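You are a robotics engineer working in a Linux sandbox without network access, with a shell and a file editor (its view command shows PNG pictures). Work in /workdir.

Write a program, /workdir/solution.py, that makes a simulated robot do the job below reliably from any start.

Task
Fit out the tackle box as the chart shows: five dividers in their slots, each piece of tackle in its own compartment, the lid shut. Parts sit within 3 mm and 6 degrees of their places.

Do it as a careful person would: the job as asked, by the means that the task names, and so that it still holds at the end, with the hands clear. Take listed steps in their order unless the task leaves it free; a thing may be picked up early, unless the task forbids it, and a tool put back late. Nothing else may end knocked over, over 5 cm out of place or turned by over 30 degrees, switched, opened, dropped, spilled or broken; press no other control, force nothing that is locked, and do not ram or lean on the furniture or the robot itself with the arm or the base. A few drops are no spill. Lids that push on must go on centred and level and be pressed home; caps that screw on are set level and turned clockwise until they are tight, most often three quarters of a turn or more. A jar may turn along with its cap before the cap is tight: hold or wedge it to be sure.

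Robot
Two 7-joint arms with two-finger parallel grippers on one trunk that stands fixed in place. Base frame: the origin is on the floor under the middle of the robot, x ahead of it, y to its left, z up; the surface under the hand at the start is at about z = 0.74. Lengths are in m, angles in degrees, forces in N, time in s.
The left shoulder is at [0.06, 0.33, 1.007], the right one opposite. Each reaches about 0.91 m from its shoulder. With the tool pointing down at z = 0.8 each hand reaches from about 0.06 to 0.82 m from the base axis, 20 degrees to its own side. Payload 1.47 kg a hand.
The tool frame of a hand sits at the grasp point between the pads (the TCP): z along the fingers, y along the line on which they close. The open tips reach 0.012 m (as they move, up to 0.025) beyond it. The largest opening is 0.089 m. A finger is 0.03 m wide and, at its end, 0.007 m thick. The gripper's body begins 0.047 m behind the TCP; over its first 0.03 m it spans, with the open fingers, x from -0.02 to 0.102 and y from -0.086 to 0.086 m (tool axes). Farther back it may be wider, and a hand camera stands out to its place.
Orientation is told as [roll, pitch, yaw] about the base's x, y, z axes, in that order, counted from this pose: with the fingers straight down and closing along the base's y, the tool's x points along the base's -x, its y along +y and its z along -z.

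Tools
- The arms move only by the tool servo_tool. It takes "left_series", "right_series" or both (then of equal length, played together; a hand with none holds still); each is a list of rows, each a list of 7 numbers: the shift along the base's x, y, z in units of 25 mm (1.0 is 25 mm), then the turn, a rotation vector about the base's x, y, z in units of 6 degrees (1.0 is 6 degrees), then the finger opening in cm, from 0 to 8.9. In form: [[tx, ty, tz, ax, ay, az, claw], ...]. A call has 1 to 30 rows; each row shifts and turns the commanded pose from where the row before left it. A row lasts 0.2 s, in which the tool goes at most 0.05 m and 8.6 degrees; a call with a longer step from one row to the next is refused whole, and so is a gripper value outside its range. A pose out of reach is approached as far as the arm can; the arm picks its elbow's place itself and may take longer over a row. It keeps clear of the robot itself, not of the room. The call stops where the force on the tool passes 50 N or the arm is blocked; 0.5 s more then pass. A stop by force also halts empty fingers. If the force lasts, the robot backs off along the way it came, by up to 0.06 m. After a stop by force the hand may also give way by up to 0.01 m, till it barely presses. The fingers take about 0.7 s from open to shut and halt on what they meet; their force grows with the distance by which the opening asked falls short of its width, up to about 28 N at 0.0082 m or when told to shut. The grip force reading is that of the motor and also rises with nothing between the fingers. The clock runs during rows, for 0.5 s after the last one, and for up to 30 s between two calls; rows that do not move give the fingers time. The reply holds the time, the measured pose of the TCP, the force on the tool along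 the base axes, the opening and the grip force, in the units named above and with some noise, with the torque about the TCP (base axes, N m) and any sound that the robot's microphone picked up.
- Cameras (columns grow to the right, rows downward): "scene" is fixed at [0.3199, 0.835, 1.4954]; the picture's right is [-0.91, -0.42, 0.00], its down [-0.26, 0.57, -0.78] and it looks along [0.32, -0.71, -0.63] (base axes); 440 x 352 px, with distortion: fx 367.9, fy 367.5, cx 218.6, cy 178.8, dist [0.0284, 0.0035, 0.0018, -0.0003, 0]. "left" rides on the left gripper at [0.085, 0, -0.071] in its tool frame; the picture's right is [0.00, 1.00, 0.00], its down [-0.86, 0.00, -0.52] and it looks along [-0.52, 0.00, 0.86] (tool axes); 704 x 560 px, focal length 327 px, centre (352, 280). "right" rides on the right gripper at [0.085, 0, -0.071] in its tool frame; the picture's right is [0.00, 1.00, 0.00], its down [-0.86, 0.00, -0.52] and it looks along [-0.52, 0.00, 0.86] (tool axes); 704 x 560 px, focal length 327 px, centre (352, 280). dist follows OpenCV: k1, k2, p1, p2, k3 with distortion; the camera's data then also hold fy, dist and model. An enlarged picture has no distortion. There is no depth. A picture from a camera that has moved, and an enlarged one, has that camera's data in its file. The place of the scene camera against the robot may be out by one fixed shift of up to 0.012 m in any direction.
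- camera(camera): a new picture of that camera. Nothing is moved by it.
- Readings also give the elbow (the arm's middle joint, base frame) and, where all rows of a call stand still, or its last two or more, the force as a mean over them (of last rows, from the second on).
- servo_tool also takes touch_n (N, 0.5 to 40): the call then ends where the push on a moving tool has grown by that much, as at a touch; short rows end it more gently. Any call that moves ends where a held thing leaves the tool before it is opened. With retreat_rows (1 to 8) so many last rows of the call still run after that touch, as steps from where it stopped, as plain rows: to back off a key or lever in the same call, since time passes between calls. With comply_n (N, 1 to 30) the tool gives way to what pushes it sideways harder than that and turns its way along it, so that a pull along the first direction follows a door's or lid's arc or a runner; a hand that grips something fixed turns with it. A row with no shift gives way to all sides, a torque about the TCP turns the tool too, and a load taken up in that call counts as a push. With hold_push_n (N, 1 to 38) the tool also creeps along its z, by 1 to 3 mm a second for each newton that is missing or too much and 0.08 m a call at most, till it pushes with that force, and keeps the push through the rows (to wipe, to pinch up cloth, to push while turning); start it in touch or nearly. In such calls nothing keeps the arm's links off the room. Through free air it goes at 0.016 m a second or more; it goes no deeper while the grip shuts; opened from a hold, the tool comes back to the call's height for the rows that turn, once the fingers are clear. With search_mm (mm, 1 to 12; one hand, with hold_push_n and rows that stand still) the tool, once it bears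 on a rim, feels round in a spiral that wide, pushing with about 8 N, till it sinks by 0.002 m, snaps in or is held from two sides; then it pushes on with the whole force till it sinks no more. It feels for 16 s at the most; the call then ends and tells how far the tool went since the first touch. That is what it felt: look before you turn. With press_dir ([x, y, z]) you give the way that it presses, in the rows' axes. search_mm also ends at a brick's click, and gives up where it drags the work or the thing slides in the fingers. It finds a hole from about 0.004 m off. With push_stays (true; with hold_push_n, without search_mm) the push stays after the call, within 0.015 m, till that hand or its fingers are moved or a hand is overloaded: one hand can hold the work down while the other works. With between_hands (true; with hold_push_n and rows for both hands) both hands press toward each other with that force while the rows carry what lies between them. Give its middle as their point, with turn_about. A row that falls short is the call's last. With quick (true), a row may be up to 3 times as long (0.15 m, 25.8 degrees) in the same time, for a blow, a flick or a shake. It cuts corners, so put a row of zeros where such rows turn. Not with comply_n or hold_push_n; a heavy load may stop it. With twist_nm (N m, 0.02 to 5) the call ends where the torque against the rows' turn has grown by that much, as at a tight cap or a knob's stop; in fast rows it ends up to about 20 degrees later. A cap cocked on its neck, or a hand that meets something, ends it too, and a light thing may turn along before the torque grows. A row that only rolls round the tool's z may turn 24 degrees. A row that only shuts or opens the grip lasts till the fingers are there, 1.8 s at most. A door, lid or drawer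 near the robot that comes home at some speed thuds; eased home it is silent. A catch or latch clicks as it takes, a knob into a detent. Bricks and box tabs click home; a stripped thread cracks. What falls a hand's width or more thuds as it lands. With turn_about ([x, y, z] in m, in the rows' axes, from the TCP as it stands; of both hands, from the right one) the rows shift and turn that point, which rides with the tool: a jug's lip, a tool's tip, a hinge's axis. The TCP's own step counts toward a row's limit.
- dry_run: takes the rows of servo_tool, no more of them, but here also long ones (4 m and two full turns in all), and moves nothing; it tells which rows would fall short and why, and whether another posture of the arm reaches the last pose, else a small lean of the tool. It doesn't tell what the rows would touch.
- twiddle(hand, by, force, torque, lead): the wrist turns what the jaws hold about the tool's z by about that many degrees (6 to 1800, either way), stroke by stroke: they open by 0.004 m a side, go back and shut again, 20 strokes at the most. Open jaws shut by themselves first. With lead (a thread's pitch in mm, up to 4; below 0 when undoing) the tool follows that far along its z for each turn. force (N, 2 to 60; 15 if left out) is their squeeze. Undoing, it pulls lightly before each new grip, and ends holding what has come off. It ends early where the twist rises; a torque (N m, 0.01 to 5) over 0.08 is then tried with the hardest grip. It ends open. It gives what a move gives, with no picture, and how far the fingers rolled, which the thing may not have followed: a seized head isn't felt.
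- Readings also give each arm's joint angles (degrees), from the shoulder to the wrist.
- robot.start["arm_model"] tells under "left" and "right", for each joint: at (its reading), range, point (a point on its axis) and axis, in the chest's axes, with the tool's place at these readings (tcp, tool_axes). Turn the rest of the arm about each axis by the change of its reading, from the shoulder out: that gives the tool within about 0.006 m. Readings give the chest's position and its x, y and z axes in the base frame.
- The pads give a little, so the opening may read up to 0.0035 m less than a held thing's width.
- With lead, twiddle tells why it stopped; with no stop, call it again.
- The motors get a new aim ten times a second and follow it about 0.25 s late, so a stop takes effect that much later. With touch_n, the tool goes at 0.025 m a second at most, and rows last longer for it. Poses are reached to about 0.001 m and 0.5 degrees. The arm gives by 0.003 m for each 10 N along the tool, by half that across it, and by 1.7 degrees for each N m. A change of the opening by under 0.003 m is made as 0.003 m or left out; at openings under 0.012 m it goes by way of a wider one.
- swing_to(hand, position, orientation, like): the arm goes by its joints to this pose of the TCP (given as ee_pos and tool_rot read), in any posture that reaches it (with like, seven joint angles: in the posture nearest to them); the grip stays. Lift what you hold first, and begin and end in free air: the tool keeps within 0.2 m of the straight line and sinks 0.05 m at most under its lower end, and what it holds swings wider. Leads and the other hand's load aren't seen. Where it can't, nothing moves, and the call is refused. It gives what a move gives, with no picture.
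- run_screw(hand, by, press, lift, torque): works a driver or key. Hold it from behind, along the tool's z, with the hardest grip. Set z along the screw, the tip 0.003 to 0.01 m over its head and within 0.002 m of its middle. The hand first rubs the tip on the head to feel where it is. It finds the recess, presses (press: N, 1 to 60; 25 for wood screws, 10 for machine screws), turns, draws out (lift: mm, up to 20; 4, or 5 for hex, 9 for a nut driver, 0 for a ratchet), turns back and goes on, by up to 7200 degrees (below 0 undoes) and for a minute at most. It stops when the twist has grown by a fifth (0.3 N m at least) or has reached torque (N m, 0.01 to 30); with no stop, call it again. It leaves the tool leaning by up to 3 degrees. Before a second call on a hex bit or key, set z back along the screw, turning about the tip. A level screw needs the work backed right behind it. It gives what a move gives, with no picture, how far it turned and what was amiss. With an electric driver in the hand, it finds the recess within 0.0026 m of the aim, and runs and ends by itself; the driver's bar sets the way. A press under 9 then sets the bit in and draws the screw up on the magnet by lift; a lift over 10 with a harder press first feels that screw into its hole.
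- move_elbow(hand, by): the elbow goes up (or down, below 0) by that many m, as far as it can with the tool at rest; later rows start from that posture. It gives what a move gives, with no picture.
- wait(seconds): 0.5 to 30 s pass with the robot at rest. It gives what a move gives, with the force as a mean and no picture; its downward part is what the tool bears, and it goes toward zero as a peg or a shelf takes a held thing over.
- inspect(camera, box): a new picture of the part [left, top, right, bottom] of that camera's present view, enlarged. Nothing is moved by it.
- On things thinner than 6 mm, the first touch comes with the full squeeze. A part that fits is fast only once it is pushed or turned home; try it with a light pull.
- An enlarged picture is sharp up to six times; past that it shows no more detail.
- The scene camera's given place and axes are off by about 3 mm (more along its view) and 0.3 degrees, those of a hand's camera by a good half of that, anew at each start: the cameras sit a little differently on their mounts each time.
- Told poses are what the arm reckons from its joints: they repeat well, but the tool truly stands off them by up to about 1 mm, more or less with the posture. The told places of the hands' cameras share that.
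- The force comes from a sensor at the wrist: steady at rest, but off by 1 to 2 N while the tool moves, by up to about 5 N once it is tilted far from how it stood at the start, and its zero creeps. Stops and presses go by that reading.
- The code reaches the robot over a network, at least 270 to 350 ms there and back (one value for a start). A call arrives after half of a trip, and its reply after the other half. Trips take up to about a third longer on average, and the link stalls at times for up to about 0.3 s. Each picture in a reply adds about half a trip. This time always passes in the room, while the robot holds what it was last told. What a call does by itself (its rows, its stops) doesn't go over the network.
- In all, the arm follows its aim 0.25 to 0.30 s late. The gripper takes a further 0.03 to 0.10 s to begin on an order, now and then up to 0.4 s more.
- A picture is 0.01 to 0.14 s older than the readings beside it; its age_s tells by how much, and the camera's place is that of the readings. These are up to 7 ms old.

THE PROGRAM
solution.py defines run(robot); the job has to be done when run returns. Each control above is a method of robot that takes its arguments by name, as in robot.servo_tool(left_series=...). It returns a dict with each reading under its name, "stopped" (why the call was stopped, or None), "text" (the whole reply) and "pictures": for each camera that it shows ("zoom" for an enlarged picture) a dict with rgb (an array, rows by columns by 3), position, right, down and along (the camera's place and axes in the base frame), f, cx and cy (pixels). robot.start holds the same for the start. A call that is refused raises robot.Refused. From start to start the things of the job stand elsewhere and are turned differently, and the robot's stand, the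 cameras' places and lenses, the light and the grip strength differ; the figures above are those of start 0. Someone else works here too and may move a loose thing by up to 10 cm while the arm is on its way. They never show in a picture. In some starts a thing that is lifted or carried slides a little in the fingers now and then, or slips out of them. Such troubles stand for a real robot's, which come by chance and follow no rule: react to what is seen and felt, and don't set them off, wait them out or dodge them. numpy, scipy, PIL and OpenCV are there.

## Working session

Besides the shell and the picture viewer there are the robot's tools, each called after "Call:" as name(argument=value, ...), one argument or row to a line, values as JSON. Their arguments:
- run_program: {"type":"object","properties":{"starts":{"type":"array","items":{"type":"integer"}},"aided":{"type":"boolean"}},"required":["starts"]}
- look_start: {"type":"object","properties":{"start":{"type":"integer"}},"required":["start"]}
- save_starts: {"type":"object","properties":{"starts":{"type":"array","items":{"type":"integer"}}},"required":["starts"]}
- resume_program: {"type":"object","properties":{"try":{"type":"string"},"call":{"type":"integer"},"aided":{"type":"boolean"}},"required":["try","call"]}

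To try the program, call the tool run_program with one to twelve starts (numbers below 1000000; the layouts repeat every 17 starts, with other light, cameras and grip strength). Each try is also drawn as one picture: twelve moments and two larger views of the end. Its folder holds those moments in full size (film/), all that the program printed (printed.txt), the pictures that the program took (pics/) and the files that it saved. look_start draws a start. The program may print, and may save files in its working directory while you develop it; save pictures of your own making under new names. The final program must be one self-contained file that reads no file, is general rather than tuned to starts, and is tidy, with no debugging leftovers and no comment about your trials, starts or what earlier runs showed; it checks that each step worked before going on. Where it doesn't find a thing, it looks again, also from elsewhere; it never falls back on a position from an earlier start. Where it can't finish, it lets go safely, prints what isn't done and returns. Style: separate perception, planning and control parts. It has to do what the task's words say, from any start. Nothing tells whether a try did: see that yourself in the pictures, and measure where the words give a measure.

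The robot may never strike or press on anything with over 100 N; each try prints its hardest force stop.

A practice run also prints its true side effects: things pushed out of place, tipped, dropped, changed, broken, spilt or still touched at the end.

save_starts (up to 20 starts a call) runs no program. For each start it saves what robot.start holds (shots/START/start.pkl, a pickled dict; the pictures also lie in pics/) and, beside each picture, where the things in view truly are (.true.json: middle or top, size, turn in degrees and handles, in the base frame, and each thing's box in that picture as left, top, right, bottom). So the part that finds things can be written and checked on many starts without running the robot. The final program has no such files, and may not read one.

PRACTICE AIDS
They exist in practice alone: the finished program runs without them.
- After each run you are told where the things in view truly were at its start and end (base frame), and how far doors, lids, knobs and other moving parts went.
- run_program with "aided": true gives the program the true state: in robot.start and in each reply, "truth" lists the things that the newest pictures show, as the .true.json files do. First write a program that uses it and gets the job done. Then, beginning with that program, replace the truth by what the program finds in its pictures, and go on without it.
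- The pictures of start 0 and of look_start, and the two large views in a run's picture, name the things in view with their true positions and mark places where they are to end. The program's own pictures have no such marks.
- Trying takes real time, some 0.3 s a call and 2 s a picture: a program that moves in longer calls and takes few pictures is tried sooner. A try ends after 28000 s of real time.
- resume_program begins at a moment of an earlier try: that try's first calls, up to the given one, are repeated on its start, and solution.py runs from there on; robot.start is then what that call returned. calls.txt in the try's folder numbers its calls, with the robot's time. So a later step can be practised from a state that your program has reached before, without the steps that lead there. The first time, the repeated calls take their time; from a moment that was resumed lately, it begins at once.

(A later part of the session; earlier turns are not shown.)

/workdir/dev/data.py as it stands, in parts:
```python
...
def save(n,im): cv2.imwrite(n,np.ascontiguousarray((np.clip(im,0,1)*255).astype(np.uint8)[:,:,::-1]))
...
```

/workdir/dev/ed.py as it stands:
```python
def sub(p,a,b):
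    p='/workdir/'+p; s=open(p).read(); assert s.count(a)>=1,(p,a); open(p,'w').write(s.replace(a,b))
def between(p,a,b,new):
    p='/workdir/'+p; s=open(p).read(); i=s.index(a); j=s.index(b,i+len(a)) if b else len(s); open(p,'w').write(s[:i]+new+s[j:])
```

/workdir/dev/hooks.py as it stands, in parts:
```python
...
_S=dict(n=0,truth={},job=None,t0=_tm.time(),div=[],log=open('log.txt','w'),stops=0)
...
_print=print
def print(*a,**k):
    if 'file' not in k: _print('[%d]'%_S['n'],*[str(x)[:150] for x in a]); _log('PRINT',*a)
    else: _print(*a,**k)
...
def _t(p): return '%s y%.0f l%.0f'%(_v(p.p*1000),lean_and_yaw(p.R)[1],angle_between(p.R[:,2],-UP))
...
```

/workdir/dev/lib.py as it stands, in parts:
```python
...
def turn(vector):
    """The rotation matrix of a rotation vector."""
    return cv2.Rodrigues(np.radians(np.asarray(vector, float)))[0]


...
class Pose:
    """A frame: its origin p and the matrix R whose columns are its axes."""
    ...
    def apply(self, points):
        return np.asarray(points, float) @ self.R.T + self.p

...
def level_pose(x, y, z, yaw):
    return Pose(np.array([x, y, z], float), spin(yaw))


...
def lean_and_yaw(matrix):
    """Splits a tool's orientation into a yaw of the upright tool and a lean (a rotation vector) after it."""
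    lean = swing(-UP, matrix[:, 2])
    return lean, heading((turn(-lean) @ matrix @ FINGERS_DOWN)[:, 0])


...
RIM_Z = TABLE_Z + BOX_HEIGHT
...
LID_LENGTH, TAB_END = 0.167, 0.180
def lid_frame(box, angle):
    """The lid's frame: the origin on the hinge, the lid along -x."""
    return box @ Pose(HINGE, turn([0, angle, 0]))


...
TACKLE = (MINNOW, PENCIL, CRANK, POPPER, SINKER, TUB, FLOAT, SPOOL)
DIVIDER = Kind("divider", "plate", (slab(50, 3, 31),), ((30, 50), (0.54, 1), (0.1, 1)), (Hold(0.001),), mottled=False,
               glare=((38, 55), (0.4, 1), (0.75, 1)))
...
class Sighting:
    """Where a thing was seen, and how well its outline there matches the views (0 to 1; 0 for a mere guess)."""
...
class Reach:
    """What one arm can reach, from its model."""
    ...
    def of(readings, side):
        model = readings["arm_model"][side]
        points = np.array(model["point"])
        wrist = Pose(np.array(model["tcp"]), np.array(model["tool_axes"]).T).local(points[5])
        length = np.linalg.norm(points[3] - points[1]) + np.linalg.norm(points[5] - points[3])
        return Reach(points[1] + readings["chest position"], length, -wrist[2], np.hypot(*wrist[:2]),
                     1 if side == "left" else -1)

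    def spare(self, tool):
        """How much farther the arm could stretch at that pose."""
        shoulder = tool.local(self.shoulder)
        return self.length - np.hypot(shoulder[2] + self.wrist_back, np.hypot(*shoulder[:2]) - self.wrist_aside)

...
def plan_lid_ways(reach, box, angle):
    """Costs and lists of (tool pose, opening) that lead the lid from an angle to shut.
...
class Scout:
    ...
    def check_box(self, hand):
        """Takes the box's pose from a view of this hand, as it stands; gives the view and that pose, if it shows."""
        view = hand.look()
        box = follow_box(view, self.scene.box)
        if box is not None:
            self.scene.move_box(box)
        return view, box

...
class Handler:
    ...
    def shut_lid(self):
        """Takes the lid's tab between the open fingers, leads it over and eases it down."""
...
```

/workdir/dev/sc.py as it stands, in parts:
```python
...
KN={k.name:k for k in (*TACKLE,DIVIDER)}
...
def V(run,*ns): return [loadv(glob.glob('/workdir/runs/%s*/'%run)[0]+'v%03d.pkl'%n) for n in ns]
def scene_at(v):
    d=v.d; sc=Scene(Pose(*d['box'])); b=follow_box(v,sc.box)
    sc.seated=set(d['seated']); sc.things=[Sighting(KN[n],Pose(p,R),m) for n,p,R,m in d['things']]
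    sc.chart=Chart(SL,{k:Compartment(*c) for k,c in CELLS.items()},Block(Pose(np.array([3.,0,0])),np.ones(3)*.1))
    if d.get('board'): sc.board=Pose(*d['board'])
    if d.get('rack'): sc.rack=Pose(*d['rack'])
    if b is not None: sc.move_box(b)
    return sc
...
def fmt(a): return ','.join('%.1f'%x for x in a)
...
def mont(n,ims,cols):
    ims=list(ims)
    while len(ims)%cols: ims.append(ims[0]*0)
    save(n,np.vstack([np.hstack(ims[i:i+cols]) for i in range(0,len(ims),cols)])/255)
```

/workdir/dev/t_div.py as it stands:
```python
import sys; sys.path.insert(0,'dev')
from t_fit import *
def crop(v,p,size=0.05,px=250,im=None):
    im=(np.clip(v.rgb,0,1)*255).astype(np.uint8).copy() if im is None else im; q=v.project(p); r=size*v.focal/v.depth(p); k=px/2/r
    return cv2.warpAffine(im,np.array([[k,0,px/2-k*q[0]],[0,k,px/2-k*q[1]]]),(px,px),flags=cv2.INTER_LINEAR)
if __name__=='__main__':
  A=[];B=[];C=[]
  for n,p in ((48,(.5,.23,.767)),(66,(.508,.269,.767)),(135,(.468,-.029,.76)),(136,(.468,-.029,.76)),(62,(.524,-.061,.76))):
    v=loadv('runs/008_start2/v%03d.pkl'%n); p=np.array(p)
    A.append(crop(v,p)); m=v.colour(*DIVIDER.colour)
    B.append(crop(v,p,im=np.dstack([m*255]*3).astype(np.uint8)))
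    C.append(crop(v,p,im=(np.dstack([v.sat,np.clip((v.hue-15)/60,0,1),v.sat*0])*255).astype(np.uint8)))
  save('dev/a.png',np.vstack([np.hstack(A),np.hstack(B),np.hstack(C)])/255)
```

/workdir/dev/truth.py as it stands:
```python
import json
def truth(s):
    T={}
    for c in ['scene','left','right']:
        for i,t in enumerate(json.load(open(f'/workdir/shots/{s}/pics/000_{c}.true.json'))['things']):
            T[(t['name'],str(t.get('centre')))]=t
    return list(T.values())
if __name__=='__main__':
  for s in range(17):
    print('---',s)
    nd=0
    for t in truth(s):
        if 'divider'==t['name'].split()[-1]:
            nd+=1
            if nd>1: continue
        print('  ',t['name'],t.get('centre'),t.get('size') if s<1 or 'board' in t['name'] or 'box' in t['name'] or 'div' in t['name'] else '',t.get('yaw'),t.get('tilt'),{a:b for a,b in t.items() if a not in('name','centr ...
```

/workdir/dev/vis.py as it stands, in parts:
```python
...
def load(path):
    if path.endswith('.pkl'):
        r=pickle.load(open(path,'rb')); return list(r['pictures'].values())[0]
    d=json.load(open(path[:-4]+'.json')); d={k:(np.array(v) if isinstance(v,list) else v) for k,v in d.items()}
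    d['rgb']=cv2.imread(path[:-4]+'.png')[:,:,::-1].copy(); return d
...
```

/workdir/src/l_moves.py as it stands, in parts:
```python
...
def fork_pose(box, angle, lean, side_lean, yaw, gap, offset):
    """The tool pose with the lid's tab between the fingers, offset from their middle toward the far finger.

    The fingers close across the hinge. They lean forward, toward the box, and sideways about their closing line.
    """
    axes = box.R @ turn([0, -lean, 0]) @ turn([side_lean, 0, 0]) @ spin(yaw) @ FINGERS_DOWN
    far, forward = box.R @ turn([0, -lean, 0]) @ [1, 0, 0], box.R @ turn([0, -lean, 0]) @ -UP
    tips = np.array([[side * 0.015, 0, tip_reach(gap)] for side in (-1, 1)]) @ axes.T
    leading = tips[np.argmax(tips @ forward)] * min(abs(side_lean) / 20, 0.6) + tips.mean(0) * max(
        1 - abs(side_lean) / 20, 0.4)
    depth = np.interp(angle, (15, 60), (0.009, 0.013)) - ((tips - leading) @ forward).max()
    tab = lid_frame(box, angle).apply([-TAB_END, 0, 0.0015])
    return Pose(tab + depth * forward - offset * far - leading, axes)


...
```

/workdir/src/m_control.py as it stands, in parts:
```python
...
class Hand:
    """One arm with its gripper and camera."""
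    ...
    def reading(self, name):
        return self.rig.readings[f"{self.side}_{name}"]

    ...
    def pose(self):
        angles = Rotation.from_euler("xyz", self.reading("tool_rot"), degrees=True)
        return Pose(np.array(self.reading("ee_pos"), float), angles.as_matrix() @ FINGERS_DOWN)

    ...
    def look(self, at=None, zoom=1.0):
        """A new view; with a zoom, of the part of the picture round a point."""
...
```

View /workdir/runs/029_start17/film.png

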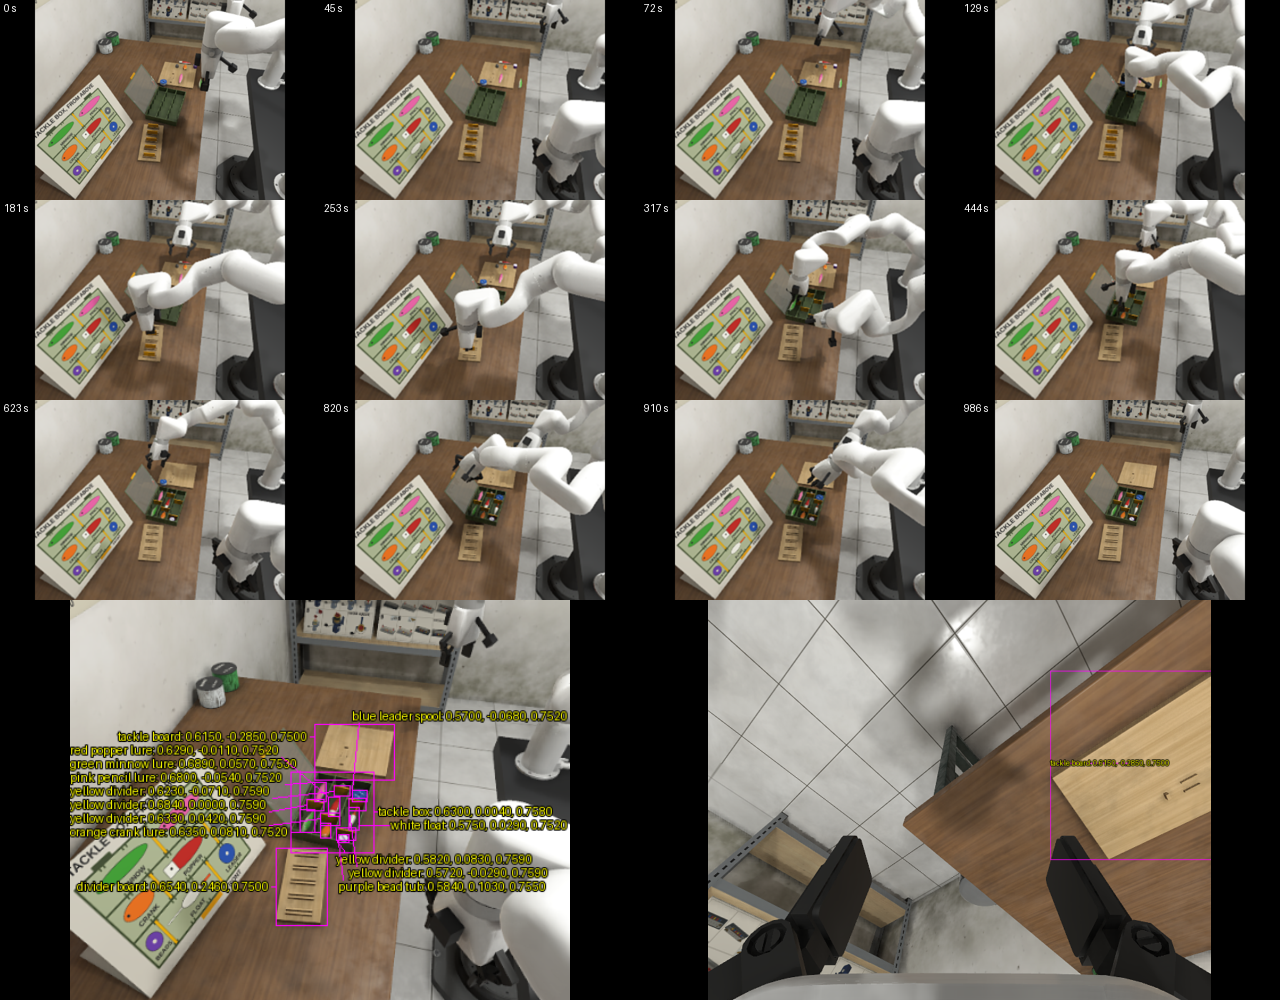

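```bash
cd /workdir; cat dev/sc.py; ls runs/029_start17/film; python3 - <<'E'
import sys; sys.path.insert(0,'dev')
from sc import *
for v in V('029_start17',404,405,408,409,416,417): print(v.side, v.camera.p.round(3))
E
```

```text
import sys; sys.path.insert(0,'/workdir/dev')
from t_div import *
from t_plan import CELLS,SL
KN={k.name:k for k in (*TACKLE,DIVIDER)}
KEY={'minnow':'minnow','pencil':'pencil','crank':'crank','popper':'popper','sinker':'sinker','bead tub':'tub','float':'float','leader spool':'spool','divider':'yellow divider'}
def V(run,*ns): return [loadv(glob.glob('/workdir/runs/%s*/'%run)[0]+'v%03d.pkl'%n) for n in ns]
def scene_at(v):
    d=v.d; sc=Scene(Pose(*d['box'])); b=follow_box(v,sc.box)
    sc.seated=set(d['seated']); sc.things=[Sighting(KN[n],Pose(p,R),m) for n,p,R,m in d['things']]
    sc.chart=Chart(SL,{k:Compartment(*c) for k,c in CELLS.items()},Block(Pose(np.array([3.,0,0])),np.ones(3)*.1))
    if d.get('board'): sc.board=Pose(*d['board'])
    if d.get('rack'): sc.rack=Pose(*d['rack'])
    if b is not None: sc.move_box(b)
    return sc
def truth_of(vs,kind,p=None):
    c=[t for v in vs for t in v.d['truth'] or [] if KEY[kind.name] in t['name']]
    return min(c,key=lambda t:0 if p is None else np.linalg.norm(np.array(t['centre'])-p)) if c else None
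def fmt(a): return ','.join('%.1f'%x for x in a)
def drawb(v,kind,pose,blocks,reach=0.004,size=0.06,px=240):
    im=(np.clip(v.rgb,0,1)**0.7*255).astype(np.uint8).copy(); q=v.project(pose.p); r=size*v.focal/v.depth(pose.p); k=px/2/r
    M=np.array([[k,0,px/2-k*q[0]],[0,k,px/2-k*q[1]]]); im=cv2.warpAffine(im,M,(px,px),flags=cv2.INTER_CUBIC)
    for o in outlines(v,kind,pose): cv2.polylines(im,[np.round((o*k+M[:,2])*8).astype(np.int32)],True,(0,255,255),1,cv2.LINE_AA,3)
    for p in border(v,kind,pose,reach,blocks): cv2.circle(im,tuple(np.round(p*k+M[:,2]).astype(int).tolist()),0,(255,0,0),2)
    return im
def mont(n,ims,cols):
    ims=list(ims)
    while len(ims)%cols: ims.append(ims[0]*0)
    save(n,np.vstack([np.hstack(ims[i:i+cols]) for i in range(0,len(ims),cols)])/255)
00_0s.png
01_45s.png
02_72s.png
03_129s.png
04_181s.png
05_253s.png
06_317s.png
07_444s.png
08_623s.png
09_820s.png
10_910s.png
11_986s.png
left [0.476 0.32  0.926]
right [ 0.432 -0.283  0.928]
right [ 0.432 -0.283  0.928]
left [0.723 0.082 0.999]
left [0.48  0.315 0.927]
right [ 0.431 -0.284  0.928]
```

```bash
cd /workdir; cat src/k_scene.py | sed -n 1,175p
```

```text
@dataclass
class Scene:
    """What is known of the table at present. It is stale once something is found to have been moved."""
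    box: Pose = None
    lid: float = LID_OPEN
    chart: Chart = None
    board: Pose = None
    rack: Pose = None
    things: list = field(default_factory=list)
    seated: set = field(default_factory=set)
    bare: dict = field(default_factory=dict)
    stale: bool = False

    def move_box(self, box):
        """Takes a new pose of the box; what lies in it goes along."""
        box = box.at_height(RIM_Z)
        for thing in self.things:
            if self.is_over_box(thing.pose.p):
                thing.pose = box @ self.box.inverse() @ thing.pose
        self.box = box

    def move_rack(self, rack):
        """Takes a new pose of the rack; what stands in it goes along."""
        for thing in filter(self.is_racked, self.things):
            thing.pose = rack @ self.rack.inverse() @ thing.pose
        self.rack = rack

    def things_of(self, kind):
        return [thing for thing in self.things if thing.kind is kind]

    def is_over_box(self, point, margin=0.0):
        return (np.abs(self.box.local(point)[:2]) < BOX_HALF + margin).all()

    def is_racked(self, thing):
        return thing.kind is DIVIDER and self.rack is not None and any(
            thing.pose.apart(place)[0] < 0.008 and thing.pose.apart(place)[1] < 1 for place in rack_places(self.rack))

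    def is_seated(self, thing):
        return thing.kind is DIVIDER and any(thing.pose.apart(divider_seat(self.box, *slot))[0] < 0.012
                                             for slot in self.seated)

    def is_packed(self, kind):
        return any(thing.match > 0 and lies_in(thing, self.box, self.chart.compartments[kind])
                   for thing in self.things_of(kind))

    def levels(self, thing):
        """The heights on which a thing may lie where it is."""
        return (FLOOR_Z, RIM_Z) if self.is_over_box(thing.pose.p) else (TABLE_Z, BOARD_Z)

    def room(self, points):
        """How far round each of the points the table is bare."""
        cells = ((points[:, :2] - WORK_AREA[0]) / PLAN_CELL).T
        return np.max([np.zeros(len(points))]
                      + [ndimage.map_coordinates(plan, cells, order=0) for plan in self.bare.values()], 0)

    def screens(self, thing=None):
        """What may hide a thing from a camera."""
        if self.box is None:
            return []
        blocks = wall_blocks(self.box) + lid_blocks(self.box, self.lid) + ([self.chart.block] if self.chart else [])
        blocks += [Block(divider_seat(self.box, *slot), DIVIDER.half) for slot in self.seated]
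        if thing is not None:
            blocks += [Block(other.pose, DIVIDER.half) for other in self.things_of(DIVIDER) if other is not thing]
            blocks += nearby(rack_blocks(self.rack)[1:], thing.pose.p, 0.04) if self.rack else []
        return blocks

    def obstacles(self, apart_from=None):
        return ([TABLE] + self.screens() + ([floor_block(self.box), *rib_blocks(self.box)] if self.box else [])
                + (board_blocks(self.board) if self.board else []) + (rack_blocks(self.rack) if self.rack else [])
                + [thing for thing in self.things if thing is not apart_from])


def lies_in(thing, box, cell):
    """Whether a thing lies down in a compartment."""
    points = box.local(thing.pose.apply(thing.kind.points)) - cell.middle
    return (np.abs(points[:, :2]) < cell.half + 0.005).all() and points[:, 2].max() < -0.001


def faces_right(thing, box, cell):
    """Whether a thing is turned roughly as the chart shows it."""
    if thing.kind.form == "long":
        return abs(wrap(thing.pose.yaw - box.yaw - 90 * cell.head)) < 45
    return thing.kind is not TUB or thing.pose.R[2, 2] > 0.7


def neat_pose(thing, box, cell):
    """The thing's pose, slid to the middle of a compartment and turned along its lane."""
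    pose = thing.pose.shifted((box.apply(cell.middle) - thing.pose.p) * [1, 1, 0])
    return pose.turned(UP * wrap(box.yaw + 90 - pose.yaw, 180)) if thing.kind.form == "long" else pose


# ---- Ways and viewpoints ---------------------------------------------------------------------------------------------

def plan_route(reach, start, yaw, goal, gap, obstacles, load):
    """Poses to pass through to a goal, with the hand and its load clear of the obstacles; None if there are none."""
    def room(pose):
        free = hand_clearance(pose, gap, obstacles, 0.02)
        return free if load is None else clearance(load.points(pose), obstacles, free)

    def routes():
        yield [goal]
        for drawn_in, height in product((0.02, 0.1, 0.2), (0.8, 0.85, 0.9, 0.98)):
            height = max(height, min(start.p[2], goal.p[2]))
            yield [*(reach.within(pose.at_height(max(pose.p[2], height)), drawn_in) for pose in (start, goal)), goal]

    if room(goal) < 0:
        return None
    wanted, best = min(room(start), room(goal)) - 0.003, (0.0, None)
    for route in routes():
        least = np.inf
        for pose in reach.sweep(start, yaw, route, 0.02, 12.0):
            least = min(least, room(pose), 0.02 + reach.spare(pose))
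            if least < min(best[0], wanted):
                break
        if least >= wanted:
            return route
        if least > best[0]:
            best = (least, route)
    return best[1]


def camera_pose(position, target, above=8.0):
    """The tool pose that has its camera at a position, looking over a target so that the fingers don't hide it."""
    sight = np.asarray(target) - position
    pitch = angle_between(CAMERA.R[:, 2], UP) - angle_between(sight, -UP) - above
    return Pose(np.array(position, float), tool_pose(position, heading(sight), pitch).R) @ Pose(-CAMERA.p)


def close_view(reach, point, yaw, obstacles):
    """The cost and the tool pose of the best view of a point from near by, with a yaw near the given one; or None."""
    options = []
    for offset, pitch, roll in product((-15, 0, 15), (0, -15, 15, -30), (0, -15, 15)):
        tool = tool_pose(point, yaw + offset, pitch, roll) @ Pose(np.array([0, 0, -0.1]))
        options.append((reach.strain(tool) + lean_cost(tool.R[2, 2]) + abs(offset) / 10, tool))
    for cost, tool in sorted(options, key=lambda option: option[0]):
        camera = (tool @ CAMERA).p
        if (cost < np.inf and hand_clearance(tool, WIDE_OPEN, obstacles) > 0.02
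                and all(block.entry(camera, point - camera) > 0.8 for block in obstacles if isinstance(block, Block))):
            return cost, tool
    return None


def watch_posts(box, sign, bearings):
    """Tool poses at one side of the box, from which the camera sees what is held over it."""
    return [camera_pose(box.apply(spin(-sign * bearing) @ [-0.35, 0, 0.15]), box.p) for bearing in bearings]


# ---- Taking hold and letting go --------------------------------------------------------------------------------------

@dataclass(frozen=True, eq=False)
class Load:
    """A thing between the fingers: its pose in the tool frame and the opening that it leaves them."""
    kind: Kind
    pose: Pose
    width: float

    @property
    def opening(self):
        """An opening that just frees it."""
        return self.width + (0.008 if self.kind is DIVIDER else 0.0022)

    def slid(self, pose, width):
        """The load at another pose between the fingers, which keep it in their middle."""
        return Load(self.kind, pose.shifted([0, self.pose.p[1] - pose.p[1], 0]), width)

    def points(self, tool):
        return (tool @ self.pose).apply(self.kind.rough_skin)


@dataclass(frozen=True, eq=False)
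class Grasp:
    """A tool pose round a thing, the load that it makes, and the opening to come with."""
    tool: Pose
    load: Load
```

```bash
cd /workdir; cat src/j_plan.py; cat dev/build.sh; ls dev; cat runs/029_start17/printed.txt | tail -8
```

```text
# ======================================================================================================================
# Planning
# ======================================================================================================================

@dataclass(frozen=True, eq=False)
class Reach:
    """What one arm can reach, from its model."""
    shoulder: np.ndarray
    length: float
    wrist_back: float
    wrist_aside: float
    sign: int

    @staticmethod
    def of(readings, side):
        model = readings["arm_model"][side]
        points = np.array(model["point"])
        wrist = Pose(np.array(model["tcp"]), np.array(model["tool_axes"]).T).local(points[5])
        length = np.linalg.norm(points[3] - points[1]) + np.linalg.norm(points[5] - points[3])
        return Reach(points[1] + readings["chest position"], length, -wrist[2], np.hypot(*wrist[:2]),
                     1 if side == "left" else -1)

    def spare(self, tool):
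        """How much farther the arm could stretch at that pose."""
        shoulder = tool.local(self.shoulder)
        return self.length - np.hypot(shoulder[2] + self.wrist_back, np.hypot(*shoulder[:2]) - self.wrist_aside)

    def middle_yaw(self, tool):
        """The yaw at which the last joint is in the middle of its range of nearly one turn."""
        return heading(tool.p - self.wrist_back * tool.R[:, 2] - self.shoulder) + 180 * self.sign

    def within(self, tool, spare=0.02):
        """The pose, drawn toward the shoulder until the arm has that much to spare."""
        toward = unit((self.shoulder - tool.p) * [1, 1, 0])
        poses = (tool.shifted(toward * way) for way in np.arange(0, 0.4, 0.01))
        return next((pose for pose in poses if self.spare(pose) >= spare), tool)

    def strain(self, tool):
        """A cost for a pose that stretches the arm or winds up the wrist; infinite out of reach."""
        spare = self.spare(tool)
        if spare < 0.012:
            return np.inf
        spare_turn = 180 - abs(wrap(lean_and_yaw(tool.R)[1] - self.middle_yaw(tool)))
        return 150 * max(0.035 - spare, 0) + max(25 - spare_turn, 0) * (0.15 if spare > 0.08 else 0.4)

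    def sweep(self, start, yaw, goals, step, turn_step=8.0):
        """Poses along straight moves through the goals, which turn the way round that the last joint allows."""
        poses = []
        for goal in goals:
            lean, (last_lean, last_yaw) = lean_and_yaw(start.R)[0], lean_and_yaw(goal.R)
            last_yaw, middle = yaw + wrap(last_yaw - yaw), self.middle_yaw(goal)
            if abs(last_yaw - middle) > 183 and (abs(last_yaw - yaw) > 20 or np.linalg.norm(goal.p - start.p) > 0.12):
                last_yaw = middle + wrap(last_yaw - middle)
            angle = np.linalg.norm(last_lean - lean) + abs(last_yaw - yaw)
            count = int(np.ceil(max(np.linalg.norm(goal.p - start.p) / step, angle / turn_step, 1)))
            poses += [Pose(start.p + t * (goal.p - start.p),
                           turn(lean + t * (last_lean - lean)) @ spin(yaw + t * (last_yaw - yaw)) @ FINGERS_DOWN)
                      for t in np.arange(1, count + 1) / count]
            start, yaw = goal, last_yaw
        return poses


def lean_cost(rise):
    """A cost for a tool whose fingers point along a direction with that z."""
    return (np.degrees(np.arccos(np.clip(-rise, -1, 1))) / 12) ** 2


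@lru_cache(maxsize=None)
def hand_points(fifths_of_mm):
    gap = fifths_of_mm / 5000
    return (np.concatenate([block.surface(0.004) for block in finger_blocks(gap)]),
            np.concatenate([block.surface(0.014) for block in body_blocks(gap)]))


def finger_points(tool, gap):
    return tool.apply(hand_points(round(gap * 5000))[0])


def body_points(tool, gap):
    return tool.apply(hand_points(round(gap * 5000))[1])


def distances(points, obstacles, enough):
    """The least distance of the points from each obstacle that may be nearer than enough; below 0 inside it."""
    columns = np.ascontiguousarray(points.T)
    low, high = columns.min(1), columns.max(1)
    middle, radius = (low + high) / 2, np.linalg.norm(high - low) / 2
    return (float(obstacle.distance(points).min()) for obstacle in obstacles
            if obstacle.distance(middle) - radius < enough)


def clearance(points, obstacles, enough=0.03):
    return min([enough, *distances(points, obstacles, enough)])


def is_clear(points, obstacles, margin):
    return all(distance >= margin for distance in distances(points, obstacles, margin))


def hand_clearance(tool, gap, obstacles, enough=0.03):
    return clearance(body_points(tool, gap), obstacles, clearance(finger_points(tool, gap), obstacles, enough))


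def nearby(obstacles, point, radius):
    """The obstacles within a radius of a point, nearest first."""
    return sorted((obstacle for obstacle in obstacles if obstacle.distance(point) < radius),
                  key=lambda obstacle: obstacle.distance(point))

#!/bin/bash
# build.sh [extra files]: library -> dev/lib.py ; library + extra -> solution.py
cd /workdir; cat src/*.py > dev/lib.py
if [ "$1" == "lib" ]; then exit; fi
cat src/*.py "$@" > solution.py
a.png
b.png
ba0.py
base.py
build.sh
c.png
colstat.py
data.py
e1.py
e2.py
e3.py
e4.py
ed.py
hooks.py
lg.sh
lib.py
m_left0.png
m_left1.png
m_right0.png
m_right1.png
m_scene0.png
m_scene1.png
mont.py
reg.py
sc.py
t1.py
t2.py
t3.py
t4.py
t5.py
t_all.py
t_box.py
t_chart.py
t_col.py
t_div.py
t_fit.py
t_flat.py
t_plan.py
t_search.py
t_stray.py
t_top.py
tile.py
tk.py
trk.py
truth.py
u1.py
u10.py
u2.py
u3.py
u4.py
u5.py
u6.py
u7.py
u8.py
u9.py
util.py
vis.py
wb.py
x1.py
x2.py
x20.py
x21.py
x3.py
x30.py
x31.py
x4.py
END min 1,-0,2 y-3 t134 | pen -0,3,1 y1 t0 | cra -0,1,1 y-2 t0 | pop 0,4,1 y-2 t0 | sin -1,-0,0 t0 | bea 1,1,1 t0 | flo -3,2,0 y-4 t19 | lea -1,0,1 t0 lid []
[480] Not done: the lid.
calls 480 t 985.7 real 443
```

```bash
cd /workdir; cat dev/x31.py; grep cal runs/029_start17/log.txt; sed -n 1,127p src/d_box.py | grep -n "lid" ; grep -n "LID\|TAB" src/*.py | head -30
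```

```text
def _main(job):
    rig=job.rig; h=rig.right
    def T(kind):
        h.picture(); t=_tr(kind,h.pose.p); return level_pose(*t['centre'],t['yaw']+180),t
    def tool_for(pose,w):
        line=pose.R[:,1]*(1 if pose.R[0,1]>0 else -1); along=-UP
        tips=tips_at(pose,np.column_stack([cross(line,along),line,along]),Hold(.005,.004))
        return tips.shifted(-tip_reach(w)*tips.R[:,2])
    h.move(tool_pose([.47,-.3,.98],-90))
    L=(MINNOW,PENCIL,CRANK,POPPER)
    h.picture(); _print([(t['name'],t['centre']) for t in _S['last']])
    for k,y in zip(L,(-.1,-.22,-.34,-.46)):
        p,_=T(k); t=tool_for(p,.02)
        h.move(t.raised(.06),gap=.045); h.move(t,step=.01); h.grip(0); h.move(t.raised(.06),step=.012)
        t2=tool_pose([.40,y,t.p[2]-p.p[2]+.749],-90); h.move(t2.raised(.07),t2.raised(.001)); h.grip(.04); h.move(t2.raised(.06)); h.move(tool_pose([.47,-.3,.98],-90))
    for step in range(4):
        for k in L:
            h.move(tool_pose([.42,-.28,.98],-90))
            p,tt=T(k); t=tool_for(p,.02)
            h.move(t.raised(.06),gap=.045); h.move(t,step=.01); h.grip(0); h.move(t.raised(.06),step=.012)
            ax=p.R[:,0]*np.sign(p.R[1,0])
            t2=t.turned_about(p.p,ax*-46).shifted([.40-p.p[0],0,.014]); h.move(t2.raised(.05),t2,step=.02); h.grip(.03); h.move(t2@Pose(np.array([0,0,-.06])),step=.02)
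            h.move(tool_pose(p.p+[0,0,.16],-90),gap=WIDE_OPEN)
            p,tt=T(k); ns=[]
            for yaw in (-100,-10):
                h.move(tool_pose(p.p+[0,0,.1],yaw)); ns.append(h.look().n)
            _print(k.name,tt['tilt'],ns)
        ns=[]
        for x,y in ((.36,-.14),(.36,-.4),(.58,-.2)):
            h.move(tool_pose([x,y,1.0],-25)); ns.append(h.look().n)
        _print('survey',ns)
[9 13s] cal left [ 0.0002  0.0002 -0.0008] [ 0.26 -0.05 -0.22] [0.6309 0.0036 0.776 ] -4.1
[28 55s] cal right [-0.0001  0.0017  0.    ] [-0.11  0.   -0.06] [0.6286 0.0065 0.776 ] -4.1
src/b_models.py:6:TABLE_Z = 0.74
src/b_models.py:16:RIM_Z = TABLE_Z + BOX_HEIGHT
src/b_models.py:17:FLOOR_Z = TABLE_Z + 0.0035
src/b_models.py:124:LID_OPEN = 125.0
src/b_models.py:126:LID_LENGTH, TAB_END = 0.167, 0.180
src/b_models.py:134:def lid_blocks(box, angle=LID_OPEN):
src/b_models.py:136:    return [Block.spanning((0, -BOX_HALF[1], -0.001), (-LID_LENGTH, BOX_HALF[1], 0.003), frame),
src/b_models.py:137:            Block.spanning((-LID_LENGTH, -0.02, -0.001), (-TAB_END, 0.02, 0.004), frame)]
src/b_models.py:258:TABLE_WOOD = ((14, 30), (0.12, 0.65), (0.12, 1))
src/b_models.py:262:BOARD_Z = TABLE_Z + 2 * BOARD.half[2]
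src/b_models.py:264:TABLE = Block.spanning((0.1, -1.5, 0), (1.5, 1.5, TABLE_Z))
src/e_things.py:312:    tab = grid(np.linspace(-TAB_END + 0.002, -LID_LENGTH - 0.002, 4), np.linspace(-0.017, 0.017, 9), [0.002])
src/e_things.py:334:    plan = cv2.morphologyEx(plan_of(views, TABLE_WOOD, TABLE_Z), cv2.MORPH_CLOSE, disc(1))
src/k_scene.py:6:    lid: float = LID_OPEN
src/k_scene.py:49:        return (FLOOR_Z, RIM_Z) if self.is_over_box(thing.pose.p) else (TABLE_Z, BOARD_Z)
src/k_scene.py:69:        return ([TABLE] + self.screens() + ([floor_block(self.box), *rib_blocks(self.box)] if self.box else [])
src/k_scene.py:411:    spots = spots[scene.room(spots) > 0.03] + TABLE_Z * UP
src/k_scene.py:419:    rests = [Rest(kind.resting(Pose(spot, scene.box.R @ axes), TABLE_Z), cost + 1.5 * number,
src/l_moves.py:108:    tab = lid_frame(box, angle).apply([-TAB_END, 0, 0.0015])
src/p_handle.py:115:        hand.move(tool.raised(TABLE_Z - hand.load.points(tool)[:, 2].min()), step=0.005, touch_n=4)
```

```bash
cd /workdir; cat > dev/resume.py <<'E'
def _restore(job,path,errs):
    d=_pk.load(open(path,'rb')); KN={k.name:k for k in (*TACKLE,DIVIDER)}
    sc=job.scene; sc.box=Pose(*d['box']); sc.seated=set(d['seated']); sc.things=[Sighting(KN[n],Pose(p,R),m) for n,p,R,m in d['things']]
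    sc.board=Pose(*d['board']) if d.get('board') else None; sc.rack=Pose(*d['rack']) if d.get('rack') else None
E
python3 - <<'E'
import sys; sys.path.insert(0,'dev')
from sc import *
v,=V('029_start17',400); sc=scene_at(v)
import pickle
st=pickle.load(open('shots/0/start.pkl','rb'))
print(sc.box.p,sc.box.yaw)
for side in('left','right'):
    r=Reach.of(st,side)
    for c,w in sorted(plan_lid_ways(r,sc.box,125.),key=lambda o:o[0])[:3]:
        print(side,round(c,1),[(fmt(p.p*1000),fmt(lean_and_yaw(p.R)[0]),round(lean_and_yaw(p.R)[1]),round(g*1000),round(r.spare(p)*1000)) for p,g in w[:2]+w[10:11]+w[20:21]])
print(lid_frame(sc.box,125).apply([-TAB_END,0,0]))
import json
for v in V('029_start17',404,405,408,409):
    print([ (t['name'],t['centre'],t.get('now'),t.get('size')) for t in v.d['truth'] if 'box' in t['name'] or 'lid' in t['name']])
v,=V('029_start17',409); save('dev/a.png',v.rgb**.7)
E
cat dev/t_plan.py | head -20
```

```text
[0.62842877 0.00487969 0.776     ] -4.327871060700068
left 6.7 [('793.4,-7.6,905.2', '-3.0,-39.9,0.0', -94, 85, 48), ('785.7,-7.0,898.7', '-3.0,-39.9,0.0', -94, 85, 55), ('729.1,-2.7,946.6', '-2.8,-37.4,0.0', -94, 50, 94), ('663.5,2.2,960.4', '-2.3,-30.8,0.0', -94, 18, 126)]
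left 6.7 [('793.4,-7.6,905.2', '-3.0,-39.9,0.0', 86, 85, 48), ('785.7,-7.0,898.7', '-3.0,-39.9,0.0', 86, 85, 55), ('729.1,-2.7,946.6', '-2.8,-37.4,0.0', 86, 50, 94), ('663.5,2.2,960.4', '-2.3,-30.8,0.0', 86, 18, 126)]
left 7.2 [('790.5,-7.4,909.5', '-2.3,-29.9,0.0', -94, 85, 21), ('781.9,-6.7,904.5', '-2.3,-29.9,0.0', -94, 85, 29), ('728.4,-2.7,950.7', '-2.1,-27.4,0.0', -94, 50, 61), ('664.9,2.1,962.2', '-1.6,-21.2,0.0', -94, 18, 90)]
right 6.7 [('793.4,-7.6,905.2', '-3.0,-39.9,0.0', -94, 85, 46), ('785.7,-7.0,898.7', '-3.0,-39.9,0.0', -94, 85, 53), ('729.1,-2.7,946.6', '-2.8,-37.4,0.0', -94, 50, 86), ('663.5,2.2,960.4', '-2.3,-30.8,0.0', -94, 18, 114)]
right 6.7 [('793.4,-7.6,905.2', '-3.0,-39.9,0.0', 86, 85, 46), ('785.7,-7.0,898.7', '-3.0,-39.9,0.0', 86, 85, 53), ('729.1,-2.7,946.6', '-2.8,-37.4,0.0', 86, 50, 86), ('663.5,2.2,960.4', '-2.3,-30.8,0.0', 86, 18, 114)]
right 7.3 [('790.5,-7.4,909.5', '-2.3,-29.9,0.0', -94, 85, 20), ('781.9,-6.7,904.5', '-2.3,-29.9,0.0', -94, 85, 28), ('728.4,-2.7,950.7', '-2.1,-27.4,0.0', -94, 50, 55), ('664.9,2.1,962.2', '-1.6,-21.2,0.0', -94, 18, 81)]
[ 0.81513861 -0.00925043  0.92444737]
[('tackle box', [0.63, 0.004, 0.758], None, [0.232, 0.165, 0.036])]
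[('tackle box', [0.63, 0.004, 0.758], None, [0.232, 0.165, 0.036])]
[('tackle box', [0.63, 0.004, 0.758], None, [0.232, 0.165, 0.036]), ('tackle box lid', [0.764, -0.007, 0.847], 125.0, None)]
[('tackle box', [0.63, 0.004, 0.758], None, [0.232, 0.165, 0.036]), ('tackle box lid', [0.764, -0.007, 0.847], 125.0, None)]
import sys,time; sys.path.insert(0,'dev')
from t_fit import *
from truth import truth
CELLS={MINNOW:(2,0,3),PENCIL:(2,3,6),CRANK:(1,0,2),POPPER:(1,2,5),SINKER:(1,5,6),TUB:(0,0,1),FLOAT:(0,1,4),SPOOL:(0,4,6)}
SL=[(0,1),(0,4),(1,2),(1,5),(2,3)]
def scene_of(s):
    T=truth(s); g=lambda n:[t for t in T if n in t['name']]
    b=[t for t in T if t['name']=='tackle box'][0]; sc=Scene(level_pose(*b['centre'][:2],RIM_Z,b['yaw']+90))
    for t in g('tackle board'): sc.board=level_pose(*t['centre'][:2],.746,t['yaw']+90)
    for t in g('divider board'): sc.rack=level_pose(*t['centre'][:2],.746,t['yaw']+90)
    for n,k in K.items():
        for t in g(n)[:1]:
            p=level_pose(*t['centre'],t['yaw']+180)
            if k.form=='round': p=p@Pose(R=turn([t['tilt'],0,0]))
            if k is FLOAT: p=p@Pose(R=turn([0,7,0]))
            sc.things.append(Sighting(k,p,1))
    if sc.rack: sc.things+=[Sighting(DIVIDER,p,1) for p in rack_places(sc.rack)]
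    sc.chart=Chart(SL,{k:Compartment(*c) for k,c in CELLS.items()},Block(Pose(np.array([3.,0,0])),np.ones(3)*.1))
    ax=[np.arange(l,h,PLAN_CELL) for l,h in WORK_AREA.T]; pl=np.ones((len(ax[0]),len(ax[1]))); pl[ax[0]<sc.box.p[0]-.19]=0
    sc.bare={'x':ndimage.distance_transform_edt(np.pad(pl,1))[1:-1,1:-1]*PLAN_CELL}
```

```bash
cd /workdir; cat > dev/x32.py <<'E'
def _main(job):
    sc=job.scene; rig=job.rig; h=rig.left
    h.mount_error=Pose(np.array([.0002,.0002,-.0008]),turn([.26,-.05,-.22])); rig.right.mount_error=Pose(np.array([-.0001,.0017,0]),turn([-.11,0,-.06]))
    sc.box=level_pose(.6284,.0049,RIM_Z,-4.3); job.scout.check_box(h); _print(sc.box.p,sc.box.yaw)
    pl=Hand.play
    def play(self,poses,gaps,**o):
        if o.get('touch_n')!=10: 
            r=pl(self,poses,gaps,**o); _print('play',len(poses),o,r,_t(self.pose),self.gap); return r
        for i in range(0,len(poses),4):
            r=pl(self,poses[i:i+4],gaps[i:i+4],**o)
            v=rig.right.look(self.pose.p,2.0); _print(i,v.n,r,_t(self.pose),self.gap,[t.get('now') for t in _S['last'] if 'lid' in t['name']],self.reading('ft_force'))
            if r: return r
    Hand.play=play
    job.handler.shut_lid()
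E
sed -i "s/^        self.first_picture = rig.readings\[\"pictures\"\]/&/" src/m_control.py; dev/build.sh dev/hooks.py dev/x32.py; grep -n "arm_model" dev/*.py | head
```

```text
dev/lib.py:1131:        model = readings["arm_model"][side]
```

Call:
resume_program(
  try="029_start17",
  call=405,
  aided=true,
)

```text
start 17: the program ran to its end; ended at 846 s after 41 calls; force stops 0; side effects: none; picture: runs/030_start17/film.png
truly, at the start (base frame, m): tackle box middle [0.63, 0.005, 0.758], turned -94.0 degrees; yellow divider middle [0.643, 0.327, 0.767], turned -82.0 degrees; yellow divider middle [0.648, 0.287, 0.767], turned -82.0 degrees; yellow divider middle [0.654, 0.248, 0.767], turned -82.0 degrees; yellow divider middle [0.659, 0.208, 0.767], turned -82.0 degrees; yellow divider middle [0.665, 0.169, 0.767], turned -82.0 degrees; green minnow lure middle [0.466, -0.227, 0.749], turned -89.0 degrees; pink pencil lure middle [0.59, -0.235, 0.76], turned -90.0 degrees; orange crank lure middle [0.58, -0.354, 0.76], turned -90.0 degrees; red popper lure middle [0.588, -0.42, 0.748], turned -178.0 degrees; bell sinker middle [0.633, -0.355, 0.763], turned -90.0 degrees; purple bead tub middle [0.515, -0.374, 0.763], turned 89.0 degrees; white float middle [0.76, -0.193, 0.748], turned 115.0 degrees; blue leader spool middle [0.687, -0.174, 0.76], turned 151.0 degrees; tackle box lid middle [0.765, -0.005, 0.847], turned to 125.0 degrees (shut 0.0, open 125.0); divider board middle [0.654, 0.248, 0.75], turned -82.0 degrees
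truly, at the end (base frame, m): tackle box middle [0.63, 0.004, 0.758], turned -94.0 degrees; yellow divider middle [0.582, 0.083, 0.759], turned -94.0 degrees; yellow divider middle [0.633, 0.042, 0.759], turned -94.0 degrees; yellow divider middle [0.684, 0.0, 0.759], turned 86.0 degrees; yellow divider middle [0.572, -0.029, 0.759], turned -94.0 degrees; yellow divider middle [0.623, -0.071, 0.759], turned 85.0 degrees; green minnow lure middle [0.689, 0.057, 0.753], turned -97.0 degrees; pink pencil lure middle [0.68, -0.054, 0.752], turned -93.0 degrees; orange crank lure middle [0.635, 0.081, 0.752], turned -96.0 degrees; red popper lure middle [0.629, -0.011, 0.752], turned -96.0 degrees; bell sinker middle [0.622, -0.091, 0.755], turned -158.0 degrees; purple bead tub middle [0.584, 0.103, 0.755], turned -50.0 degrees; white float middle [0.575, 0.029, 0.752], turned -98.0 degrees; blue leader spool middle [0.57, -0.068, 0.752], turned -33.0 degrees; tackle board middle [0.615, -0.285, 0.75], turned -90.0 degrees; divider board middle [0.654, 0.246, 0.75], turned -82.0 degrees
truly, parts that move: tackle box lid turns from 0 (shut) to 125 (open) degrees: 125 at the start, 125 to 125 on the way, 125 at the end
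[0.63091149 0.00199004 0.776     ] -4.213778389137689
play 10 {} None 764,-7,945 y-94 l40 0.0848
play 9 {'touch_n': 4} None 794,-9,904 y-94 l40 0.0848
0 10 None 766,-6,911 y-95 l40 0.0848 [125.0] [-0.9, 0.7, 0.3]
4 12 None 741,-5,937 y-95 l39 0.062 [125.0] [-0.8, 0.5, 0.1]
8 14 None 717,-2,954 y-94 l36 0.0387 [125.0] [-0.8, 0.6, 0.0]
12 16 None 694,-1,964 y-94 l33 0.0179 [125.0] [-0.6, 0.3, -0.1]
16 18 None 664,2,960 y-94 l31 0.0179 [125.0] [-0.6, 0.5, 0.2]
20 20 None 641,3,956 y-94 l35 0.0179 [125.0] [-0.8, 0.6, 0.1]
24 22 None 614,6,944 y-95 l38 0.0179 [125.0] [-0.9, 0.8, 0.0]
28 24 None 589,7,924 y-94 l41 0.0179 [125.0] [-0.8, 0.2, 0.1]
32 26 None 565,10,902 y-94 l46 0.0179 [125.0] [-0.8, 0.5, 0.0]
36 28 None 547,9,876 y-94 l49 0.0179 [125.0] [-0.9, 0.5, 0.3]
40 30 None 533,12,846 y-95 l52 0.0179 [125.0] [-0.9, 0.5, -0.1]
44 32 None 526,12,826 y-95 l55 0.0179 [125.0] [-0.7, 0.6, 0.1]
48 34 None 524,13,807 y-94 l55 0.0179 [125.0] [-0.7, 0.5, 0.2]
52 36 None 523,12,788 y-94 l55 0.0179 [125.0] [-0.7, 0.4, 0.2]
play 5 {} None 482,16,817 y-94 l55 0.0179
play 38 {} None 361,460,999 y40 l0 0.0179
play 42 {} None 360,-461,1000 y-40 l0 0.0888
[41] Not done: the dividers; the tackle; the lid.
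calls 41 t 845.7 real 244
```

```bash
cd /workdir; python3 - <<'E'
import sys; sys.path.insert(0,'dev')
from sc import *
vs=V('030_start17',10,12,14,16)
ims=[(np.clip(v.rgb,0,1)**.7*255).astype(np.uint8) for v in vs]
mont('dev/a.png',ims,2)
E
```

```text
(no output)
```

View /workdir/dev/a.png

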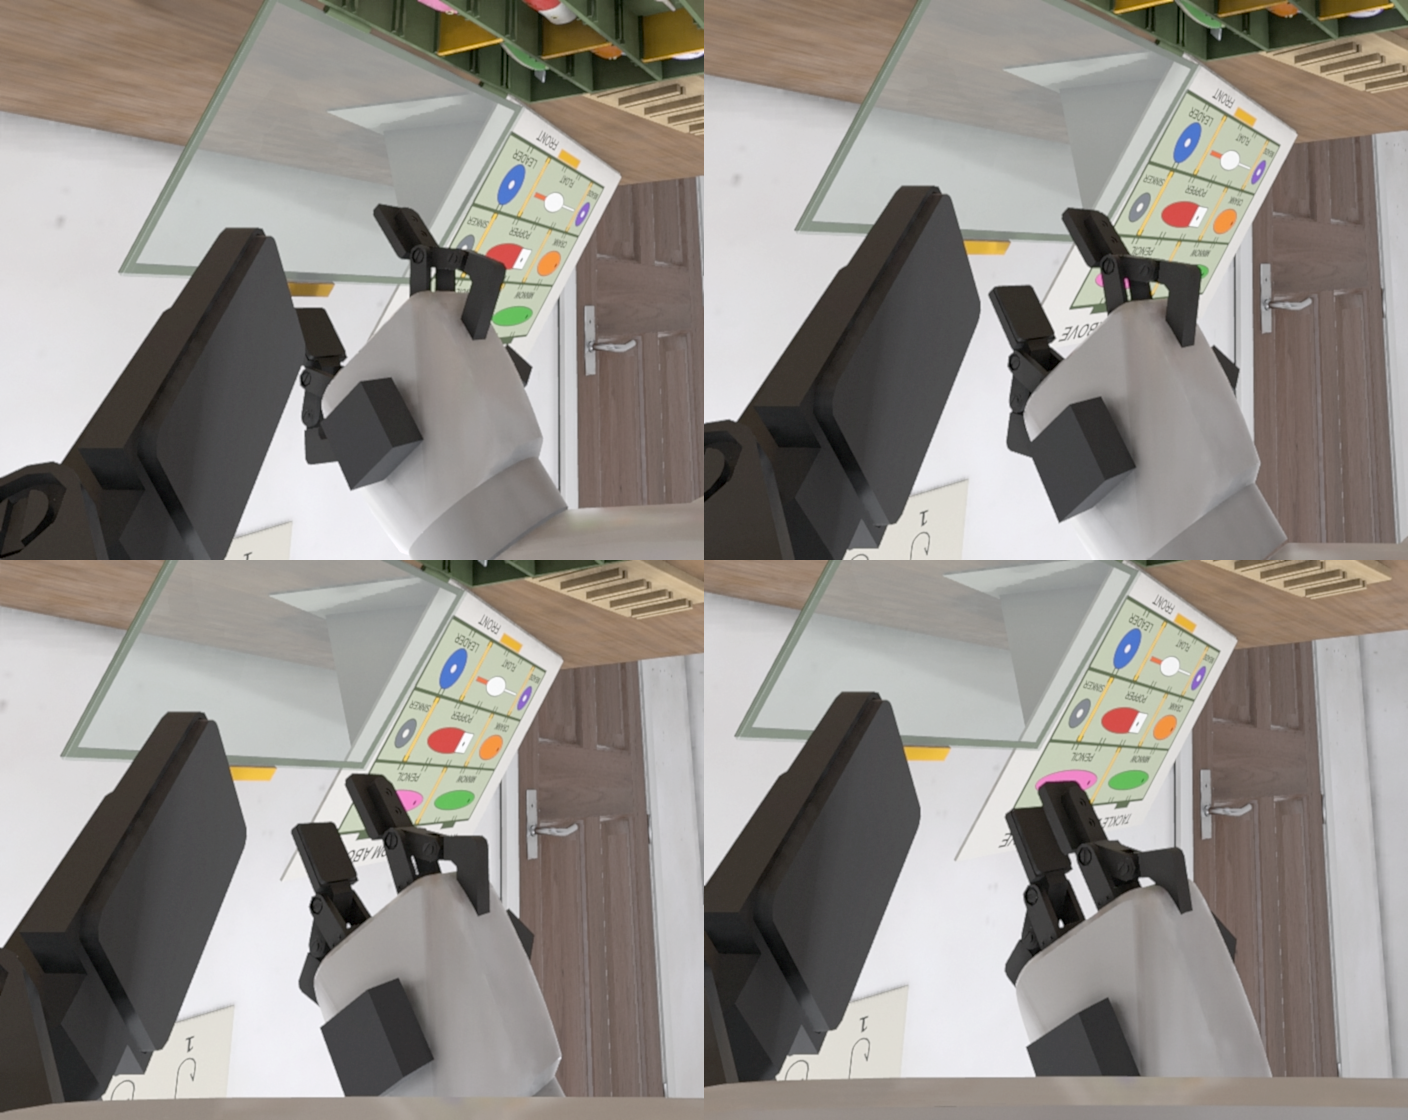

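```bash
cd /workdir; python3 - <<'E'
import sys; sys.path.insert(0,'/workdir/dev')
from ed import *
sub('src/l_moves.py','''    depth = np.interp(angle, (15, 60), (0.009, 0.013)) - ((tips - leading) @ forward).max()
''','''    slant = np.radians(max(angle - 90 + lean, 0))
    depth = max(np.interp(angle, (15, 60), (0.009, 0.013)), (0.008 + 0.003 * np.sin(slant)) / np.cos(slant))
    depth = (depth if angle > 60 else min(depth, np.interp(angle, (15, 60), (0.009, 0.013)))) - (
        (tips - leading) @ forward).max()
''')
E
sed -n 96,135p src/l_moves.py
```

```text
def fork_pose(box, angle, lean, side_lean, yaw, gap, offset):
    """The tool pose with the lid's tab between the fingers, offset from their middle toward the far finger.

    The fingers close across the hinge. They lean forward, toward the box, and sideways about their closing line.
    """
    axes = box.R @ turn([0, -lean, 0]) @ turn([side_lean, 0, 0]) @ spin(yaw) @ FINGERS_DOWN
    far, forward = box.R @ turn([0, -lean, 0]) @ [1, 0, 0], box.R @ turn([0, -lean, 0]) @ -UP
    tips = np.array([[side * 0.015, 0, tip_reach(gap)] for side in (-1, 1)]) @ axes.T
    leading = tips[np.argmax(tips @ forward)] * min(abs(side_lean) / 20, 0.6) + tips.mean(0) * max(
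        1 - abs(side_lean) / 20, 0.4)
    slant = np.radians(max(angle - 90 + lean, 0))
    depth = max(np.interp(angle, (15, 60), (0.009, 0.013)), (0.008 + 0.003 * np.sin(slant)) / np.cos(slant))
    depth = (depth if angle > 60 else min(depth, np.interp(angle, (15, 60), (0.009, 0.013)))) - (
        (tips - leading) @ forward).max()
    tab = lid_frame(box, angle).apply([-TAB_END, 0, 0.0015])
    return Pose(tab + depth * forward - offset * far - leading, axes)


def plan_lid_ways(reach, box, angle):
    """Costs and lists of (tool pose, opening) that lead the lid from an angle to shut.

    The far finger draws the lid past the upright; from there on it rests on the near finger.
    """
    angles = [angle, *np.arange(angle, 12, -2.5), *np.arange(12, -2.5, -1.5)]
    for first, last, side, yaw in product((10, 20, 30, 40), (55, 42), (0, 15, 30), (-90, 90)):
        way = []
        for number, now in enumerate(angles):
            lean = np.interp(now, (10, 80, 110), (last, max(first - 10, 15), first))
            gap = np.interp(now, (88, 118), (0.018, 0.085 if first > 15 else 0.06))
            offset = np.interp(now, (66, 76), (-1, 1)) * (gap / 2 - 0.003) - (0.01 if number == 0 else 0)
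            way.append((fork_pose(box, now, lean, -side * reach.sign, yaw, gap, offset), gap))
        if hand_clearance(*way[0], lid_blocks(box, angle)) > 0.003:
            strain = max(reach.strain(pose) for pose, _ in way[::5])
            if strain < np.inf:
                yield strain + first / 6 + side / 6 + (55 - last) / 6, way
```

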